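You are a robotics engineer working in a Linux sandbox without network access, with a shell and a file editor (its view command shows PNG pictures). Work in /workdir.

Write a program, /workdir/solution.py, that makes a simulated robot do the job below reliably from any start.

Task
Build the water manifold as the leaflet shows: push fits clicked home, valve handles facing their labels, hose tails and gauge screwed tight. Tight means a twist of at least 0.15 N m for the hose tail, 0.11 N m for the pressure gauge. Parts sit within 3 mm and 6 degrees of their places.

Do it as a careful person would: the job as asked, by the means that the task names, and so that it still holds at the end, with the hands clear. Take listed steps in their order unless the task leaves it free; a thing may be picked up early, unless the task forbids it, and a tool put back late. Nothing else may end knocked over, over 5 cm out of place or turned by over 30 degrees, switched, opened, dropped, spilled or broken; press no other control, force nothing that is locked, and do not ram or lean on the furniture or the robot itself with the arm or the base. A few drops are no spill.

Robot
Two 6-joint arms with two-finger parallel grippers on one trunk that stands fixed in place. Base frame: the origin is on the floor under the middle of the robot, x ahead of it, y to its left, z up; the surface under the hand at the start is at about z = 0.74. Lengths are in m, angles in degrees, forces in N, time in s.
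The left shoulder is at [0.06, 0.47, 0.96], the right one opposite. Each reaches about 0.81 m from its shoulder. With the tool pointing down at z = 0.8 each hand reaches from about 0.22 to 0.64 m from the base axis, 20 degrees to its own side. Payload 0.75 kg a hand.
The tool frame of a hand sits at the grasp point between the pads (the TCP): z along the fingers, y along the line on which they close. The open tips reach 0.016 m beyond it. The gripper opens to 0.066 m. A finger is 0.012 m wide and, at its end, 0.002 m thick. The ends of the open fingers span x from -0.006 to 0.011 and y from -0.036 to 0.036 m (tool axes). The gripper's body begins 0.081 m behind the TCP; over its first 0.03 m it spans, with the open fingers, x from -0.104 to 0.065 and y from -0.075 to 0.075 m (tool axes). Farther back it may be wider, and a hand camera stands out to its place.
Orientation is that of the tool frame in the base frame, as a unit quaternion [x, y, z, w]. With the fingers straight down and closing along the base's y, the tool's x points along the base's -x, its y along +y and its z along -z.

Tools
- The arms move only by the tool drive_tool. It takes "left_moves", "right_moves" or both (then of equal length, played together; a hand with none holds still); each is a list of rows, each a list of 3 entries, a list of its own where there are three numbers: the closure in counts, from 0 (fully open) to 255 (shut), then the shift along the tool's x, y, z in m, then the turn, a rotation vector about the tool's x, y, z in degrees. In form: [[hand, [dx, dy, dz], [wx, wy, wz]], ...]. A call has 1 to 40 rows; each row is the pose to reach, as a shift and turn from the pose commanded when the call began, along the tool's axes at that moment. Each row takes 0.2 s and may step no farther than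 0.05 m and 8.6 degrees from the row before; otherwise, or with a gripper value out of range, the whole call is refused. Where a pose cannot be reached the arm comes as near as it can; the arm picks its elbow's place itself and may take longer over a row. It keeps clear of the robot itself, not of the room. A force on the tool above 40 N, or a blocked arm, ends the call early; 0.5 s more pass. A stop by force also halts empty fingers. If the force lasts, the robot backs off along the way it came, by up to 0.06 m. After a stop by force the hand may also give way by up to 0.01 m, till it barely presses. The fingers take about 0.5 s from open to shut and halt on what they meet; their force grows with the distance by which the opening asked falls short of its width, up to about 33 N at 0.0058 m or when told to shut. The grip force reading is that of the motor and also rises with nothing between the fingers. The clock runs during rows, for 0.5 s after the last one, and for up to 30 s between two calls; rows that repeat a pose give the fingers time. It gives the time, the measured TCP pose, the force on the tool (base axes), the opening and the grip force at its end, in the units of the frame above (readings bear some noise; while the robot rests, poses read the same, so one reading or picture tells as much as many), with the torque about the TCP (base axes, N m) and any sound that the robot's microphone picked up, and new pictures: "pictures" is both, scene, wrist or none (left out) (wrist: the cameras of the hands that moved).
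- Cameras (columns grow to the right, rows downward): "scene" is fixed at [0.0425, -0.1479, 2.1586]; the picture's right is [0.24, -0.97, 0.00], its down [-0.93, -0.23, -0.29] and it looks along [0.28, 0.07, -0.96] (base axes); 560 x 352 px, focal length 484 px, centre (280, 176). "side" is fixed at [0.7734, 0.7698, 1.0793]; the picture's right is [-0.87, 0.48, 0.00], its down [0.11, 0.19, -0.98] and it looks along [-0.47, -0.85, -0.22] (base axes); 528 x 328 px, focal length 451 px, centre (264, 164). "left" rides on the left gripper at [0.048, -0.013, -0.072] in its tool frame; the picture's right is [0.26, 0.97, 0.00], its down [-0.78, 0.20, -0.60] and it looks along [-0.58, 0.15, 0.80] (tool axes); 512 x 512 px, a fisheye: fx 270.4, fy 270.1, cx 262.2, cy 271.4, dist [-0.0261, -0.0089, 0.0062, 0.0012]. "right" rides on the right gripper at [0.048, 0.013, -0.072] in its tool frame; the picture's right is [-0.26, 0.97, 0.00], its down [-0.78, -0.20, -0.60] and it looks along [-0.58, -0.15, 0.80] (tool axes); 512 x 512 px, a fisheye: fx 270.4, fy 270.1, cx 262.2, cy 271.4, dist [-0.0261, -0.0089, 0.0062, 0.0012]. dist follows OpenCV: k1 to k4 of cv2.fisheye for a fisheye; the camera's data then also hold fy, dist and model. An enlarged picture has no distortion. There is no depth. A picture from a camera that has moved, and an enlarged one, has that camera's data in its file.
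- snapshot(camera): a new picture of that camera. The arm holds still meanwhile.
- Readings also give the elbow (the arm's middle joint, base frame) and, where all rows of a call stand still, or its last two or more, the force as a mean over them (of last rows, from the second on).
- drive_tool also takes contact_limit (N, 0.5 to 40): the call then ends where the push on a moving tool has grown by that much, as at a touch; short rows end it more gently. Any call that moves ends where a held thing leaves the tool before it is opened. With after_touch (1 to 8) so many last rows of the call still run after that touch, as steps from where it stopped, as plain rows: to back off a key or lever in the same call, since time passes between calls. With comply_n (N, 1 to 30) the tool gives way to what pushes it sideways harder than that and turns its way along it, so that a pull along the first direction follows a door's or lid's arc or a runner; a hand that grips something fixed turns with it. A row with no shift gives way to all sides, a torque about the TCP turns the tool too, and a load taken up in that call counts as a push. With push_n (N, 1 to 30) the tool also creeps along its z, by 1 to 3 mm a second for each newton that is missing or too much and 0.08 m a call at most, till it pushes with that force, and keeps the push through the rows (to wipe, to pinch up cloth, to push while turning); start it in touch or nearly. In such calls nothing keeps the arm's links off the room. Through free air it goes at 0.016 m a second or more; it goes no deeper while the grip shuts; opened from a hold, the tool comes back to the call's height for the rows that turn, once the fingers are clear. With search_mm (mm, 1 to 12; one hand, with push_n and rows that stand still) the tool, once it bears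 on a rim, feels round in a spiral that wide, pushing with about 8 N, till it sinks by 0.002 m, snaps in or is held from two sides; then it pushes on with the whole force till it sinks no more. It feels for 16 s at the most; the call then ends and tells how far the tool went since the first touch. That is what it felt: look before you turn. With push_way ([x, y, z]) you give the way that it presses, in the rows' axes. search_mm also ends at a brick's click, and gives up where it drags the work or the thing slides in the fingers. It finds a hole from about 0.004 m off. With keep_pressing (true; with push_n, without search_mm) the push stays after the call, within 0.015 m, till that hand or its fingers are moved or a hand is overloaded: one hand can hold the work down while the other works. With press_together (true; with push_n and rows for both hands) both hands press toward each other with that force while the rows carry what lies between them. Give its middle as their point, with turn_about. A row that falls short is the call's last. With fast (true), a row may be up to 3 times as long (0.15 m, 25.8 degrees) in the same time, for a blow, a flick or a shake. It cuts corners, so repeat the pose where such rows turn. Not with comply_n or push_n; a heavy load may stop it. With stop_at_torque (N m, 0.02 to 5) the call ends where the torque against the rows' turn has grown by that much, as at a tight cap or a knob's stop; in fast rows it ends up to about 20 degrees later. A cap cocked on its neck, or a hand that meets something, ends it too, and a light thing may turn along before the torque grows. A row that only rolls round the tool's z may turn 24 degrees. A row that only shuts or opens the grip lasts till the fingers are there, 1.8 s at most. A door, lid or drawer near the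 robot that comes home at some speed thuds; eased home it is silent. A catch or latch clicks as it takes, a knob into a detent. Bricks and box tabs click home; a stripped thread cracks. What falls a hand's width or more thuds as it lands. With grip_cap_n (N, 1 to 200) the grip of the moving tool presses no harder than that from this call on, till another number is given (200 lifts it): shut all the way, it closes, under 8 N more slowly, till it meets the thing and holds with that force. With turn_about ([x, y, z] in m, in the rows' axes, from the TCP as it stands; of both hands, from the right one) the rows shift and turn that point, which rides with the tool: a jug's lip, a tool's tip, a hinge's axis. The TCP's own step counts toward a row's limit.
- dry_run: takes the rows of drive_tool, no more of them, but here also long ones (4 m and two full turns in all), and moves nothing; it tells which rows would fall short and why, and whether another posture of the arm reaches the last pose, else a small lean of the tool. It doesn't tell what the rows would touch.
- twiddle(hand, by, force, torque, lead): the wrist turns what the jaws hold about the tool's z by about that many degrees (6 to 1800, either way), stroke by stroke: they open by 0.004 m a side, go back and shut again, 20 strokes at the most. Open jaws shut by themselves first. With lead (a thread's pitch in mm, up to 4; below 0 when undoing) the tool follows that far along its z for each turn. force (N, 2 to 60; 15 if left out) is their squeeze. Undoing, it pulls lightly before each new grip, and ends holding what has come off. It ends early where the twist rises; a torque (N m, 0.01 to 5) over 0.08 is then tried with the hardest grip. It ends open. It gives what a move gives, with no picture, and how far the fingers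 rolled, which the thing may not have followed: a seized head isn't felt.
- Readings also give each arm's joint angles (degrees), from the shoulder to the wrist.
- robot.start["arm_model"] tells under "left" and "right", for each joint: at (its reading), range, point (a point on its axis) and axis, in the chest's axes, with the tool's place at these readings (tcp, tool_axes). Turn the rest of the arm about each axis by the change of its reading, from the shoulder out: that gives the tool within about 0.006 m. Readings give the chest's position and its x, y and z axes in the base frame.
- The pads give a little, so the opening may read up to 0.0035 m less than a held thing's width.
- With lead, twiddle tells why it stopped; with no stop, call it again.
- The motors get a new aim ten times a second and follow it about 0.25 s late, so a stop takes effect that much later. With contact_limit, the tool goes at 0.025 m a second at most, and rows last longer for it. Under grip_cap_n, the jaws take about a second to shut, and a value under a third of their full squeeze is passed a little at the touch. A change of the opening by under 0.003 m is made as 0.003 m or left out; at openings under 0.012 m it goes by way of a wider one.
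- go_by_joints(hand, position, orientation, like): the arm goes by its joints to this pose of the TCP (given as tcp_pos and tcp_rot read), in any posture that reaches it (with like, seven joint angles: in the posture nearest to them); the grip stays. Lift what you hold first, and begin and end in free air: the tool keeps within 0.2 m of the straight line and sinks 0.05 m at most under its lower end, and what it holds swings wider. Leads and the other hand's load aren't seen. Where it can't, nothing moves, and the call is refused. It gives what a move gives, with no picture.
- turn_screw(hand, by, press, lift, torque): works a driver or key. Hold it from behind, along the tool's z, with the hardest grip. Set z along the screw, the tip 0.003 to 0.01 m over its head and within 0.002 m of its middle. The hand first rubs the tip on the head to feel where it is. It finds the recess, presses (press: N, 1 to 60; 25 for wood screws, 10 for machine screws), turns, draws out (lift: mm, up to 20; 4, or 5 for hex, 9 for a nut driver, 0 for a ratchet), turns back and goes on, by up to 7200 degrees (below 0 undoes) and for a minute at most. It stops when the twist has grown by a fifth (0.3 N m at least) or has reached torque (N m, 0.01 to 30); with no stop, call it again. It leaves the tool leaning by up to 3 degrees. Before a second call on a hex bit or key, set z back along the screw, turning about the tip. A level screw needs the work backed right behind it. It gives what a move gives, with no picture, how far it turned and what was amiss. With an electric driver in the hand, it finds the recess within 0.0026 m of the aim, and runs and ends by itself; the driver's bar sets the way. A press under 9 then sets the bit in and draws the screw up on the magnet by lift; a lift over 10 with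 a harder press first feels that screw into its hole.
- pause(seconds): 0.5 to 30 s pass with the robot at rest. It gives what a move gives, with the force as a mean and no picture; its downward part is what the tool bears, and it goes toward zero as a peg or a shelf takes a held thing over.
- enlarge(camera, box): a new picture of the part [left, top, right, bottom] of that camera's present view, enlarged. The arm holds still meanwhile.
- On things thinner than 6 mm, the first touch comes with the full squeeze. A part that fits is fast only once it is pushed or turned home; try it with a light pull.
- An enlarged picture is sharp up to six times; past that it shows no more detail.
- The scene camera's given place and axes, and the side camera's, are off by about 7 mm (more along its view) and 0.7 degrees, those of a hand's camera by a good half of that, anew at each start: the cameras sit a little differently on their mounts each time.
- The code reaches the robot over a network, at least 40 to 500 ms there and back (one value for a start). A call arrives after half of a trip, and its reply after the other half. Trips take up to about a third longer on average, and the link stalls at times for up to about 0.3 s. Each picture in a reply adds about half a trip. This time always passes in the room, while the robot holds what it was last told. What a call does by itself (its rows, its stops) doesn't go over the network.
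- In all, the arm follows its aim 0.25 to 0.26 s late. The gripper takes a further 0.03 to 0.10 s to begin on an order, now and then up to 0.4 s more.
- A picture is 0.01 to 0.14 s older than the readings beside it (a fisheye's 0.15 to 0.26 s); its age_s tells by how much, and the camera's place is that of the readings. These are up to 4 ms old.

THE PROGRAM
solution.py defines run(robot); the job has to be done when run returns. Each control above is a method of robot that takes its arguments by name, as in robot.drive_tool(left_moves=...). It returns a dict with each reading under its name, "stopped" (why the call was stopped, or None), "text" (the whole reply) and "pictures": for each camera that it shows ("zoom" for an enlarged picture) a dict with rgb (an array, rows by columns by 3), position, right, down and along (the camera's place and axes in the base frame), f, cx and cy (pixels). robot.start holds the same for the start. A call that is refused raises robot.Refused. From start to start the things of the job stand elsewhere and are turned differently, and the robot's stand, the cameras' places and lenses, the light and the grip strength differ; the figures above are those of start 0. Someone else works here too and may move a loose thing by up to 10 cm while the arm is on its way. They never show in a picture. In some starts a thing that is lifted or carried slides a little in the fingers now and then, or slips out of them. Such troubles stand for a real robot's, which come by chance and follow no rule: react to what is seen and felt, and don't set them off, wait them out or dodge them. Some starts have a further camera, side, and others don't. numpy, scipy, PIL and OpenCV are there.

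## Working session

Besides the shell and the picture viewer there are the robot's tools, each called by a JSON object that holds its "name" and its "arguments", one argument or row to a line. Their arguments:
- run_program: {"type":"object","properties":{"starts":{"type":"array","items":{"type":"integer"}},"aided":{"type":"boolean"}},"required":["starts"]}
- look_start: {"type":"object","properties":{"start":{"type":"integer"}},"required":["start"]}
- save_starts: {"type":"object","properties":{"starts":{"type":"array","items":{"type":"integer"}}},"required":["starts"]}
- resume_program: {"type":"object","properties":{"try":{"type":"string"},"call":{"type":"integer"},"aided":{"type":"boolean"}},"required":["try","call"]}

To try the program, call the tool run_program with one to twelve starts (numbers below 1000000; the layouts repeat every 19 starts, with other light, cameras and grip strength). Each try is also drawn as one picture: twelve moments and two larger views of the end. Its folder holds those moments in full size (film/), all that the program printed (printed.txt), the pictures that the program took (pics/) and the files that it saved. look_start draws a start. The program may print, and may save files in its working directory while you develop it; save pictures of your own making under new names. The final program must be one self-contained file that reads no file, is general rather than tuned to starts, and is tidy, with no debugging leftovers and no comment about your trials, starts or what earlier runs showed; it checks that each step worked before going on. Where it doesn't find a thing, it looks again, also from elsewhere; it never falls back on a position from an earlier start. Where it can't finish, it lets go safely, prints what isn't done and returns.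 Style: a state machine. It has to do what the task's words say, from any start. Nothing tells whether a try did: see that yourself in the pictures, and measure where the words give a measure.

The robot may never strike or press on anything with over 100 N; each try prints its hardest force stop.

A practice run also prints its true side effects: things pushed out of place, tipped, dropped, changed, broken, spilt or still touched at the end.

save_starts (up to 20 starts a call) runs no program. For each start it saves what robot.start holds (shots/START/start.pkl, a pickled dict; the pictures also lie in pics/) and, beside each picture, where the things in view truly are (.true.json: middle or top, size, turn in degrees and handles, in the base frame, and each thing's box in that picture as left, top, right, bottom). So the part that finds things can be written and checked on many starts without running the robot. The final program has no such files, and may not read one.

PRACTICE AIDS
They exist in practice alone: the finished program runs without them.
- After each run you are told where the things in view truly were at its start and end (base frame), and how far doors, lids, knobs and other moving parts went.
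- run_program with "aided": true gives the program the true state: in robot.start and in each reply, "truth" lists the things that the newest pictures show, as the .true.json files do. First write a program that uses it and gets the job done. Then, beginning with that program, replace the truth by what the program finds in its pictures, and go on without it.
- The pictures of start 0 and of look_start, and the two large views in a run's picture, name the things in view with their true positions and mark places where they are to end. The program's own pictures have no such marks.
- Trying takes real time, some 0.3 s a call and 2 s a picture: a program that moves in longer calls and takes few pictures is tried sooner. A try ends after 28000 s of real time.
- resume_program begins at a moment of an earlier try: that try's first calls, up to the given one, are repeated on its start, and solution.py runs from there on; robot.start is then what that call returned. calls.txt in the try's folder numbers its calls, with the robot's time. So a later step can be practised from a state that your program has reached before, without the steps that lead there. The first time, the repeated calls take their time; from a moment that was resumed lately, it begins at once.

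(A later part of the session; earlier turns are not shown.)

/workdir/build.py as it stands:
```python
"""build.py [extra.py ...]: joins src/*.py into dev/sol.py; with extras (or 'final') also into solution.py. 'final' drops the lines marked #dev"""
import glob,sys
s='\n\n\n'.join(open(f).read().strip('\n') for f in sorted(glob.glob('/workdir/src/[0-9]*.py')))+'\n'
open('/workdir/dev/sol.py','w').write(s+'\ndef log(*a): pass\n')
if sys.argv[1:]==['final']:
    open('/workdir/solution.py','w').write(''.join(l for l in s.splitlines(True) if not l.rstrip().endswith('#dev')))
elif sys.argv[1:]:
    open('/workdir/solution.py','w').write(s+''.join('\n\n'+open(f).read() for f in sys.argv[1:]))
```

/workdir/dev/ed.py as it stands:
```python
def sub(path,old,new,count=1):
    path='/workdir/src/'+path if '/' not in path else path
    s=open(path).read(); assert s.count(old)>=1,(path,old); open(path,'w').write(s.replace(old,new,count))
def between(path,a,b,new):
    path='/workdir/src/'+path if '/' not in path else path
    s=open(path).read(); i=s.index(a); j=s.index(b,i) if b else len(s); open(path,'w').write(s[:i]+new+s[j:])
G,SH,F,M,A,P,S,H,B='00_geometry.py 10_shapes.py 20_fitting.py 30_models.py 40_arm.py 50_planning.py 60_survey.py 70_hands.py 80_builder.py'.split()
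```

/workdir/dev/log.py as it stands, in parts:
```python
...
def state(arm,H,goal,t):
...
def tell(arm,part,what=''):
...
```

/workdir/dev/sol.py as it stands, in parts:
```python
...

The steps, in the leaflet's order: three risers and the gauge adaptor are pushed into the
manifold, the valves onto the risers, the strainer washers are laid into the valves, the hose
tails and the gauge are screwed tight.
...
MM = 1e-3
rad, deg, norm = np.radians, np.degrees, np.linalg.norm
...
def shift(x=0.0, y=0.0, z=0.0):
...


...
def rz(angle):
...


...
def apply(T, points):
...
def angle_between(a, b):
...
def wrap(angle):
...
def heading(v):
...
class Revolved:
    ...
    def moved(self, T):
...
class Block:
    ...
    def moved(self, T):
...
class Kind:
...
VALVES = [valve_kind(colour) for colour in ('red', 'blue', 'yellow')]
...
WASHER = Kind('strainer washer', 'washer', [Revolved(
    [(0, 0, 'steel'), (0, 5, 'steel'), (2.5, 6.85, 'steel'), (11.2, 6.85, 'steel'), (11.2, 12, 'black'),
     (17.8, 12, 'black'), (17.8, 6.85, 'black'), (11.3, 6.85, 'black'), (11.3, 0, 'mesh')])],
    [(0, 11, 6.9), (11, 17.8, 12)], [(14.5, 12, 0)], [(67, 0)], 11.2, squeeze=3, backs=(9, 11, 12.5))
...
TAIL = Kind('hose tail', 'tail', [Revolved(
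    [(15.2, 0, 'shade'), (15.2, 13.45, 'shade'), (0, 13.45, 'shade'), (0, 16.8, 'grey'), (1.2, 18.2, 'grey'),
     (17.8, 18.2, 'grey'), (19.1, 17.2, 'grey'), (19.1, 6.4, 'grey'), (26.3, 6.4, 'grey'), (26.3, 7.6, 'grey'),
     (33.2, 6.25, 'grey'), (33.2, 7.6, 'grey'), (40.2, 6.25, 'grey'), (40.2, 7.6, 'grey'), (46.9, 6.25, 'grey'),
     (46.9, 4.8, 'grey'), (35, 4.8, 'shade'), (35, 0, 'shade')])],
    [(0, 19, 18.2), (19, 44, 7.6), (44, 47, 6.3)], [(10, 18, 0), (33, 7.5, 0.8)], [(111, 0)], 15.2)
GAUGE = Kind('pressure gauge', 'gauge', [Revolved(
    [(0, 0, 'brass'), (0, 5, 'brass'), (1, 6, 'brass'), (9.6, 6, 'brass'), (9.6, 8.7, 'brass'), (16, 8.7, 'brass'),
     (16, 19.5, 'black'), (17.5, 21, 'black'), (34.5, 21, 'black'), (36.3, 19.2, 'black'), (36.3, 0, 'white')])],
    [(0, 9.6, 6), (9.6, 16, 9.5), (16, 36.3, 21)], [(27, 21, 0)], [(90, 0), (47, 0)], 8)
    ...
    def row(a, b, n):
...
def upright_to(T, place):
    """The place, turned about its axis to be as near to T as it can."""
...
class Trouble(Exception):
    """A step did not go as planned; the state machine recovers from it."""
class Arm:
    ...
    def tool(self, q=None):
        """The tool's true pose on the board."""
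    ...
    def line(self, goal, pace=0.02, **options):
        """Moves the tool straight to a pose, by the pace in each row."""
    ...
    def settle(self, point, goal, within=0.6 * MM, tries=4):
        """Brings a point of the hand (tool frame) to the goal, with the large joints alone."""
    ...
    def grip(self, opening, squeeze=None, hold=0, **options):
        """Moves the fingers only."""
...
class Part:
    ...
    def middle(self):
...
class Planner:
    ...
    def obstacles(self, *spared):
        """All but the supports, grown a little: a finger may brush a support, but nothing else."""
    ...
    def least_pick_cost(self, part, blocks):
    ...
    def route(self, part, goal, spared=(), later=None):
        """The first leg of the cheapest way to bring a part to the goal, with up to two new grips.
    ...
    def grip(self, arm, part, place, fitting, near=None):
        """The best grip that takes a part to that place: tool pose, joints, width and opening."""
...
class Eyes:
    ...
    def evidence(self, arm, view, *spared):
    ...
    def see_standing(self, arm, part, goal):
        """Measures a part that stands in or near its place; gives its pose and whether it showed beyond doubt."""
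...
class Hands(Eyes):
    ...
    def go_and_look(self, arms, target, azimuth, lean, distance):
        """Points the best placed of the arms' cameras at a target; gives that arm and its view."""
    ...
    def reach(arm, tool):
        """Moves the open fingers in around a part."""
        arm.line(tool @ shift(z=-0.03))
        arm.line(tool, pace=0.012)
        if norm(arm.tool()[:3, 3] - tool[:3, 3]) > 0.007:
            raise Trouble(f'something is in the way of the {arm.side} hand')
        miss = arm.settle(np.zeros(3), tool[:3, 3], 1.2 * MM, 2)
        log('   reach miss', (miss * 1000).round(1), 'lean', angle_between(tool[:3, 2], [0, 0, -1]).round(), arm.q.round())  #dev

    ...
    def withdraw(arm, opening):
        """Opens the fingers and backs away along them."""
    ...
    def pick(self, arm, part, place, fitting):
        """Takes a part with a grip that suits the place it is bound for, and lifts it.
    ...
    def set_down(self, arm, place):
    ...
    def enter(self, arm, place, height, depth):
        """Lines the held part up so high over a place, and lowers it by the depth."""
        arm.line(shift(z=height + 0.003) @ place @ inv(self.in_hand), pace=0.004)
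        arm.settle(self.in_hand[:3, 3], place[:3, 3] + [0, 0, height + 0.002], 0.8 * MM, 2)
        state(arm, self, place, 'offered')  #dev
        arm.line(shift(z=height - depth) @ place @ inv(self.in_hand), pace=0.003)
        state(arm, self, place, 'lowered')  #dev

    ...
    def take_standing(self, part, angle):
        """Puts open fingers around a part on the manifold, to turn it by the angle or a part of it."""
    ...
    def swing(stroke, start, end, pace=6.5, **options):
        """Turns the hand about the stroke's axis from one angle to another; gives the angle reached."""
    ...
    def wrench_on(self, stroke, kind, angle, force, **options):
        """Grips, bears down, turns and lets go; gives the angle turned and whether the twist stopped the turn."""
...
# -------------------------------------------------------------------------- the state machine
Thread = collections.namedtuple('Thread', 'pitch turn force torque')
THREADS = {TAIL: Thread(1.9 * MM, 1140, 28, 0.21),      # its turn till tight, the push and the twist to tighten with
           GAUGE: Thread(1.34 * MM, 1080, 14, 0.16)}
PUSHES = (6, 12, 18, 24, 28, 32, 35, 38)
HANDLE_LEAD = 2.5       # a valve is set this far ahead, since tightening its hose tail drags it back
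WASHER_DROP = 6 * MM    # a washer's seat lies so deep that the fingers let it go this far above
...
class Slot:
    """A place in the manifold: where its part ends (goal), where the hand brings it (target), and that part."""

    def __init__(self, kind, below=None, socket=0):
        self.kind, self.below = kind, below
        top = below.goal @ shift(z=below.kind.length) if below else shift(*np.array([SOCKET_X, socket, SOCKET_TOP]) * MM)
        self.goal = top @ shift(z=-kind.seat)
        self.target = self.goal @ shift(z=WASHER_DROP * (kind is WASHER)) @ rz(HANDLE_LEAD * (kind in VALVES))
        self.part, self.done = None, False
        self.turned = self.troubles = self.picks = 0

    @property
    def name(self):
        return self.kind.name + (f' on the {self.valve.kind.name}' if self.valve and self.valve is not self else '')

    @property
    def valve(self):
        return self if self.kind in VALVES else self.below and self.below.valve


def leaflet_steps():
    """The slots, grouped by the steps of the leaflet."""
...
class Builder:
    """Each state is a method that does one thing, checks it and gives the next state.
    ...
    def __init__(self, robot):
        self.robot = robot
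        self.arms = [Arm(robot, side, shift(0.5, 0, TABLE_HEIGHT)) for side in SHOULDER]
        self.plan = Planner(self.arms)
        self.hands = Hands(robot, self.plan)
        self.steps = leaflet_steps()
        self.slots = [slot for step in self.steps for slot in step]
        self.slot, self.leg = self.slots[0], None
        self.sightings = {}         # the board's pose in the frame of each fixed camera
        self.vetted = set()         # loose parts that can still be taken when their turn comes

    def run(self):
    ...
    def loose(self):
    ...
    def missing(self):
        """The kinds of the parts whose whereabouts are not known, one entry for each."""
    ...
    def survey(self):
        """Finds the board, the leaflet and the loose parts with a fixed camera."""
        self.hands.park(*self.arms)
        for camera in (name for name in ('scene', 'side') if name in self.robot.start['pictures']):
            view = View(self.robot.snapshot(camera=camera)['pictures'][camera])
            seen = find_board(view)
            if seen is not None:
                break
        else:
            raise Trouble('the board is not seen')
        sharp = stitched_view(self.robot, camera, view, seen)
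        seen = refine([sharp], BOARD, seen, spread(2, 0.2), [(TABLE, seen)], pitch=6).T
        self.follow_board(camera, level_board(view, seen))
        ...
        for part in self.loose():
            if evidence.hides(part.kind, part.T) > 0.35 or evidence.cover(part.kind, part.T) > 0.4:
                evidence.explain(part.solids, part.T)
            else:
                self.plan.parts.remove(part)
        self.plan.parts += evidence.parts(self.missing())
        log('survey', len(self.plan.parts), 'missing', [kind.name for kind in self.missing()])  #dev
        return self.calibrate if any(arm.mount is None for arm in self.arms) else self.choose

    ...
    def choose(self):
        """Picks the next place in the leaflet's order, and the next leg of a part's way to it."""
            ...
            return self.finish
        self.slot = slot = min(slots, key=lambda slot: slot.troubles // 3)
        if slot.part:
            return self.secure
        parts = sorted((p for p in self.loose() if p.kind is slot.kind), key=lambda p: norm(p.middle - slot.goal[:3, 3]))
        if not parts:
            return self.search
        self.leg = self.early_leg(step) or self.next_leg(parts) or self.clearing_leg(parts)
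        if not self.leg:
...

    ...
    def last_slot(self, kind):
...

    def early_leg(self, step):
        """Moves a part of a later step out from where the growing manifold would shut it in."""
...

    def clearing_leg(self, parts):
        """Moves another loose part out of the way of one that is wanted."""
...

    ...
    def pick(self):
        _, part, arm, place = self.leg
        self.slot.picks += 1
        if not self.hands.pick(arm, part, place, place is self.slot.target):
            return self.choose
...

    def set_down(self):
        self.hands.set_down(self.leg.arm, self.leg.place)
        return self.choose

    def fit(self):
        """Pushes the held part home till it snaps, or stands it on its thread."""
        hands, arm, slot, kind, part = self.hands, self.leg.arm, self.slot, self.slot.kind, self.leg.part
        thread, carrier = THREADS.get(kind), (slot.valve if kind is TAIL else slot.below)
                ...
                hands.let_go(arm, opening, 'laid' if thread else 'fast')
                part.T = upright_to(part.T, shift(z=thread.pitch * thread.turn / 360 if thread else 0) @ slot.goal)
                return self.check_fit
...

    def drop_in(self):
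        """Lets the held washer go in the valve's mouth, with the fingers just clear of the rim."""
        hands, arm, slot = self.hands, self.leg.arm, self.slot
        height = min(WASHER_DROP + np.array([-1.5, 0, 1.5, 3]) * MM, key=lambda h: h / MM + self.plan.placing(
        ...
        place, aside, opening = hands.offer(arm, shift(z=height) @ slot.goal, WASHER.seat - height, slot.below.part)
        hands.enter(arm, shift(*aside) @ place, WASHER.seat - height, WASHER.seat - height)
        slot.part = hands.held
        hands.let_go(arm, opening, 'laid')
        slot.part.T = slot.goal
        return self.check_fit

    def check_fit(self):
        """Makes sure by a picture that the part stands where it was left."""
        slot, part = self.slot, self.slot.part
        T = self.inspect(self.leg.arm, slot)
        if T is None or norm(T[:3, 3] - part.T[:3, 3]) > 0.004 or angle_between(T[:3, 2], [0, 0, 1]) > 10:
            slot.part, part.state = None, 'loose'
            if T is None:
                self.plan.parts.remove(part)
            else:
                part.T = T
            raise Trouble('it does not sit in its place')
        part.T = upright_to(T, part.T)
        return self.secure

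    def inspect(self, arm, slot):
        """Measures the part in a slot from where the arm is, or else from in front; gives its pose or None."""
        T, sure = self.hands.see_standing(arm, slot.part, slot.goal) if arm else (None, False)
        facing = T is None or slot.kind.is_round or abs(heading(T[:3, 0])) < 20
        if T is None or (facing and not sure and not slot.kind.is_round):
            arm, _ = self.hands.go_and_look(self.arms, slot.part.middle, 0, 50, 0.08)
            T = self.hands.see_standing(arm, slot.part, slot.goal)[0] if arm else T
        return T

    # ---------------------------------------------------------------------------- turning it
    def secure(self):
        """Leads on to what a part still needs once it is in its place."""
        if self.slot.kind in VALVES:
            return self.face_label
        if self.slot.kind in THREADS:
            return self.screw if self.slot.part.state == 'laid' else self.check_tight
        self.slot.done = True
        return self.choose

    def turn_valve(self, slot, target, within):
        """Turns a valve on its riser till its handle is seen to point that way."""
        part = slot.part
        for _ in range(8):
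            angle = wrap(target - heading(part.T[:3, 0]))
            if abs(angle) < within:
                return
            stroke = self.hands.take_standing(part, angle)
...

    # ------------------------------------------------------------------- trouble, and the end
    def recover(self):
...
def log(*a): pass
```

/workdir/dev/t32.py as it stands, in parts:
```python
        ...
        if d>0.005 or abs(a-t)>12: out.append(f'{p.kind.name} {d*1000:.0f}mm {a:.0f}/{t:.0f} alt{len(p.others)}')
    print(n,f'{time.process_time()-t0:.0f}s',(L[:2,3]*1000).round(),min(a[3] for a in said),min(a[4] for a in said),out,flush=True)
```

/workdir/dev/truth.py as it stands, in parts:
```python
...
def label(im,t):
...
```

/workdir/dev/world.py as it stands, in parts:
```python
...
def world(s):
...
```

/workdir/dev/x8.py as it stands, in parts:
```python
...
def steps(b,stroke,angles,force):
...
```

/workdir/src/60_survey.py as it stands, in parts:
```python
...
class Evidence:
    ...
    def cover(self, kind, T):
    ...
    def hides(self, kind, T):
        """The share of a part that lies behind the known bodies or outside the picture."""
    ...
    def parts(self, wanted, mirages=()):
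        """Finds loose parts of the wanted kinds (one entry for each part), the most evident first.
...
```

```bash
cd /workdir; PYTHONPATH=dev python - <<'E'
from ed import *
between(B,"Thread = collections","PUSHES =","""Thread = collections.namedtuple('Thread', 'pitch turn force torque')
THREADS = {TAIL: Thread(1.9 * MM, 1130, 30, 0.17),      # its turn to the seat, the push and the twist to tighten with
           GAUGE: Thread(1.34 * MM, 1080, 20, 0.14)}
""")
sub(B,"HANDLE_LEAD = 2.5       #","HANDLE_LEAD = 3         #")
sub(B,"self.turned = self.troubles = self.picks = 0","self.turned = self.troubles = self.picks = self.tries = 0")
sub(B,"""        self.slot, self.leg = self.slots[0], None
""","""        self.slot, self.leg = self.slots[0], None
        self.arm = None             # the arm that stands before the slot
        self.stroke, self.stops = None, 0       # the grip to screw with, and how often in a row the twist has stopped it
""")
sub(B,"""            if evidence.hides(part.kind, part.T) > 0.35 or evidence.cover(part.kind, part.T) > 0.4:""",
"""            if part.middle[2] > 0.06 or evidence.hides(part.kind, part.T) > 0.35 or evidence.cover(part.kind, part.T) > 0.4:""")
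sub(B,"evidence.parts(self.missing())\n        log('survey'","evidence.parts(self.missing(), self.plan.mirages)\n        log('survey'")
sub(B,"""        self.slot = slot = min(slots, key=lambda slot: slot.troubles // 3)
        if slot.part:
            return self.secure
""","""        self.slot = slot = min(slots, key=lambda slot: slot.troubles // 3)
        self.arm = None
        if slot.part:
            return self.check_fit
""")
sub(B,"self.early_leg(step) or","self.early_leg() or")
between(B,"    def early_leg(self, step):","    def clearing_leg",'''    def early_leg(self):
        """Moves a part out from where the growing manifold would shut it in."""
        for part in self.loose():
            if part not in self.vetted and part.kind is not self.slot.kind:
                self.vetted.add(part)
                slot = self.last_slot(part.kind)
                later = [b.moved(s.goal) for s in self.slots[:self.slots.index(slot)] if not s.part for b in s.kind.blocks]
                now = self.plan.obstacles(part)
                then = self.plan.least_pick_cost(part, now + later)
                if then > 4.5 and then > self.plan.least_pick_cost(part, now) + 1.5:
                    leg = self.plan.route(part, slot.target, later=later)
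                    if leg.arm:
                        self.vetted.remove(part)
                        return leg
        return None

''')
sub(B,"""        _, part, arm, place = self.leg
        self.slot.picks += 1
        if not self.hands.pick(arm, part, place, place is self.slot.target):""","""        _, part, self.arm, place = self.leg
        self.slot.picks += 1
        if not self.hands.pick(self.arm, part, place, place is self.slot.target):""")
sub(B,"self.hands.set_down(self.leg.arm, self.leg.place)","self.hands.set_down(self.arm, self.leg.place)")
sub(B,"hands, arm, slot, kind, part = self.hands, self.leg.arm,","hands, arm, slot, kind, part = self.hands, self.arm,")
sub(B,"hands, arm, slot = self.hands, self.leg.arm, self.slot","hands, arm, slot = self.hands, self.arm, self.slot")
sub(B,"""        hands.enter(arm, shift(*aside) @ place, WASHER.seat - height, WASHER.seat - height)
""","""        hands.enter(arm, shift(*aside) @ place, WASHER.seat - height, WASHER.seat - height)
        arm.settle(hands.in_hand[:3, 3], place[:3, 3] + np.r_[aside, 0], 0.8 * MM, 3)
        state(arm, hands, shift(*aside) @ place, 'dropping')  #dev
""")
between(B,"    def check_fit(self):","    # ------------------------------------------------------------------- trouble, and the end",'''    def check_fit(self):
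        """Makes sure by a picture that the part stands in its place, and leads on to what it still needs."""
        slot, part = self.slot, self.slot.part
        T = self.inspect()
        if T is None and part.state == 'fast' and slot.troubles % 3 < 2:
            raise Trouble('it is not seen in its place')
        off = np.inf if T is None else norm(apply(T, part.kind.middle) - part.middle)
        if off > (0.0035 if part.kind is WASHER else 0.006) or angle_between(T[:3, 2], [0, 0, 1]) > 10:
            slot.part, part.state = None, 'loose'
            if T is None:
                self.plan.parts.remove(part)
            else:
                part.T = T
            raise Trouble('it does not sit in its place')
        part.T = upright_to(T, part.T)
        if slot.kind in VALVES:
            return self.turn_valve
        if slot.kind in THREADS:
            return self.take_thread
        slot.done = True
        return self.choose

    def inspect(self):
        """Measures the slot's part from where the arm is and, if in doubt, from in front; gives its pose or None."""
        slot, part = self.slot, self.slot.part
        T, sure = self.hands.see_standing(self.arm, part, slot.goal) if self.arm else (None, False)
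        if T is not None and not part.kind.is_round and not sure:
            angle = heading(T[:3, 0])
            sure = abs(angle) > 20 and abs(wrap(angle - heading(part.T[:3, 0]))) < 15
        if T is None or not (sure or part.kind.is_round):
            arm, _ = self.hands.go_and_look(self.arms, part.middle, 25 * (slot.troubles % 3 - 1) * bool(slot.troubles), 50, 0.08)
            T = self.hands.see_standing(arm, part, slot.goal)[0] if arm else T
        return T

    # ---------------------------------------------------------------------------- turning it
    def turn_valve(self):
        """Turns a valve on its riser, unless its handle was just seen to face its label."""
        slot, part = self.slot, self.slot.part
        bare = not any(other.part for other in self.slots if other.valve is slot and other.kind is TAIL)
        angle = wrap(HANDLE_LEAD * bare - heading(part.T[:3, 0]))
        if abs(angle) < (2 if bare else min(2.5 + slot.tries / 2, 5)):
            slot.done, slot.tries = True, 0
            return self.choose
        slot.tries += 1
        if slot.tries % 8 == 0:
            raise Trouble('its handle does not face its label')
        stroke = self.hands.take_standing(part, angle)
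        part.T, self.arm = part.T @ rz(self.hands.wrench_on(stroke, part.kind, stroke.angle, 2)[0]), stroke.arm
        self.hands.withdraw(stroke.arm, stroke.opening)
        return self.check_fit

    def take_thread(self):
        """Puts a hand around the part that stands on its thread."""
        self.stroke, self.stops = self.hands.take_standing(self.slot.part, -THREADS[self.slot.kind].turn), 0
        self.arm = self.stroke.arm
        return self.screw

    def screw(self):
        """Makes a quick stroke, as long as the thread runs free."""
        free = THREADS[self.slot.kind].turn - 20 - self.slot.turned
        if free < 5 or self.stops:
            return self.tighten
        self.twist(free, force=9, stop_at_torque=0.14)
        return self.screw

    def tighten(self):
        """Makes a slow stroke, till the twist has stopped several in a row.

        Bearing down on the part keeps the push fit below it from turning along."""
        thread = THREADS[self.slot.kind]
        past = self.slot.turned - thread.turn
        if self.stops >= (2 if past > -10 else 4) or past > 300:
            self.hands.withdraw(self.arm, self.stroke.opening)
            return self.check_tight
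        angle, pace = (10, 0.7) if self.stops or past > 20 else (58, 1.5)
        self.twist(angle, force=thread.force + 5 * (past > 20), pace=pace,
                   stop_at_torque=float(thread.torque * np.interp(past, (10, 80), (1, 0.89))))
        return self.tighten

    def twist(self, angle, **options):
        """Screws the part on by up to that angle, and swings the open hand back."""
        slot, part, stroke = self.slot, self.slot.part, self.stroke
        turned, stopped = self.hands.wrench_on(stroke, part.kind, max(stroke.angle, -angle), **options)
        self.stops = (self.stops if turned > -12 else 0) + 1 if stopped else 0
        slot.turned -= turned
        sunk = shift(z=max(turned / 360 * THREADS[part.kind].pitch, slot.goal[2, 3] - part.T[2, 3]))
        part.T, self.stroke = sunk @ part.T, stroke._replace(axis=sunk @ stroke.axis, tool=sunk @ stroke.tool)
        if 'truth' in self.robot.start and slot.turned > 900:  #dev
            self.hands.swing(self.stroke, turned, 0, pictures='wrist')  #dev
            return tell(stroke.arm, part, f'total {slot.turned:.0f}')  #dev
        self.hands.swing(self.stroke, turned, 0)

    def check_tight(self):
        """Makes sure that the part has gone down its thread; valves that may have been turned are looked at anew."""
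        slot, part, thread = self.slot, self.slot.part, THREADS[self.slot.kind]
        for valve in [slot.valve] if slot.valve else self.steps[1]:
            valve.done = False
        T = self.inspect()
        if T is None:
            raise Trouble('it is not seen in its place')
        if T[2, 3] - slot.goal[2, 3] > 0.8 * thread.pitch * thread.turn / 360:
            slot.turned, part.T = 0, upright_to(part.T, slot.perch)
            raise Trouble('its thread does not take')
        if not self.stops:
            slot.turned = thread.turn
            raise Trouble('it does not get tight')
        part.T, part.state, slot.done = slot.goal, 'fast', True
        return self.choose

''')
sub(B,"""        self.part, self.done = None, False
""","""        thread = THREADS.get(kind)
        self.perch = shift(z=thread.pitch * thread.turn / 360 if thread else 0) @ self.goal
        self.part, self.done = None, False
""")
sub(B,"upright_to(part.T, shift(z=thread.pitch * thread.turn / 360 if thread else 0) @ slot.goal)","upright_to(part.T, slot.perch)")
sub(B,'''"""A place in the manifold: where its part ends (goal), where the hand brings it (target), and that part."""''',
'''"""A place in the manifold and its part: where that ends (goal), where the hand brings it (target),
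    and where it stands before it is screwed down (perch)."""''')
sub(H,"""        arm.line(tool, pace=0.012)
        if norm(arm.tool()[:3, 3] - tool[:3, 3]) > 0.007:
            raise Trouble(f'something is in the way of the {arm.side} hand')
        miss = arm.settle(np.zeros(3), tool[:3, 3], 1.2 * MM, 2)
""","""        arm.line(tool, pace=0.005, wrench=np.zeros(6), contact_limit=20)
        if norm(arm.tool()[:3, 3] - tool[:3, 3]) > 0.007:
            raise Trouble(f'something is in the way of the {arm.side} hand')
        miss = arm.settle(np.zeros(3), tool[:3, 3], 1.2 * MM, 0 if arm.reply['stopped'] else 2)
""")
sub(H,"0.8 * MM, 2)\n        state(arm, self, place, 'offered')","0.8 * MM, 3)\n        state(arm, self, place, 'offered')")
E
python build.py; cat > dev/t44.py <<'E'
"""dry simulation of choose over whole layouts"""
from world import *
import sys,time
sol.log=lambda *a:None
def short(k): return k.name.replace('strainer ','').replace('pressure ','').replace('hose ','').replace('gauge adaptor','adaptor').replace('yellow ','y').replace('red ','r').replace('blue ','b')
for s in map(int,sys.argv[1:]):
    t0=time.process_time()
    arms,plan=world(s); b=Builder.__new__(Builder); b.arms,b.plan=arms,plan; b.steps=leaflet_steps(); b.slots=[x for st in b.steps for x in st]; b.slot=b.slots[0]; b.vetted=set()
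    out=[]
    for _ in range(40):
        try: st=b.choose()
        except Trouble as e: out.append(f'TROUBLE {b.slot.name} {e}'); break
        if st.__name__!='pick': out.append(st.__name__); break
        cost,part,arm,place=b.leg; fit=place is b.slot.target; b.slot.picks+=1
        g=plan.grip(arm,part,place,fit)
        if g is None: out.append('NOGRIP'); break
        if not fit or cost>7: out.append(f"{short(part.kind)}{'' if part.kind is b.slot.kind else '*'}{'' if fit else '>'}{arm.side[0]}{cost:.0f}")
        if fit: part.T,part.state,b.slot.part,b.slot.done=b.slot.goal,'fast',part,True
        else: part.T=place
    print(s,f'{time.process_time()-t0:.0f}s',' '.join(out),flush=True)
E
cd dev; (OMP_NUM_THREADS=1 timeout 560 python t44.py 0 2 4 6 8 10 12 14 16 18 > /tmp/a.txt 2>&1 &); OMP_NUM_THREADS=1 timeout 560 python t44.py 1 3 5 7 9 11 13 15 17; sleep 15; cat /tmp/a.txt
```

```text
1 53s tail*>l10 rvalvel9 bvalvel11 finish
3 40s bvalvel7 yvalvel8 washer>r9 finish
5 43s bvalvel8 yvalvel8 tail>r7 finish
7 56s rvalvel8 bvalvel9 yvalvel13 tail>r8 finish
9 59s rriser>l9 bvalvel9 yvalver8 tail>l8 gauge>r9 finish
11 70s yvalve*>l10 rvalvel8 bvalvel10 tail>l9 finish
13 40s rvalvel8 bvalvel7 yvalvel8 tail*>r9 washerr26 finish
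15 45s yriser>l9 rvalvel8 finish
17 53s yriser>l10 rvalvel7 yvalver11 washer>r10 finish
0 40s rvalvel11 finish
2 30s finish
4 58s yvalve*>l14 rvalvel8 bvalvel10 washer>r10 finish
6 48s bvalvel8 yvalvel9 finish
8 62s rvalvel7 bvalvel8 yvalvel10 finish
10 55s rvalvel7 yvalvel10 washerl8 finish
12 33s rvalvel7 bvalvel9 yvalver7 finish
14 50s tail*>l12 rvalvel9 bvalvel8 yvalvel7 tail>r7 finish
16 64s rvalvel7 bvalvel9 yvalve>l14 tail>l8 finish
```

```bash
cd /workdir; cat /tmp/a.txt | tail -1; python build.py dev/log.py; python -m pyflakes solution.py 2>/dev/null | head
```

```text
18 45s bvalvel10 yvalvel9 washer>r10 finish
```

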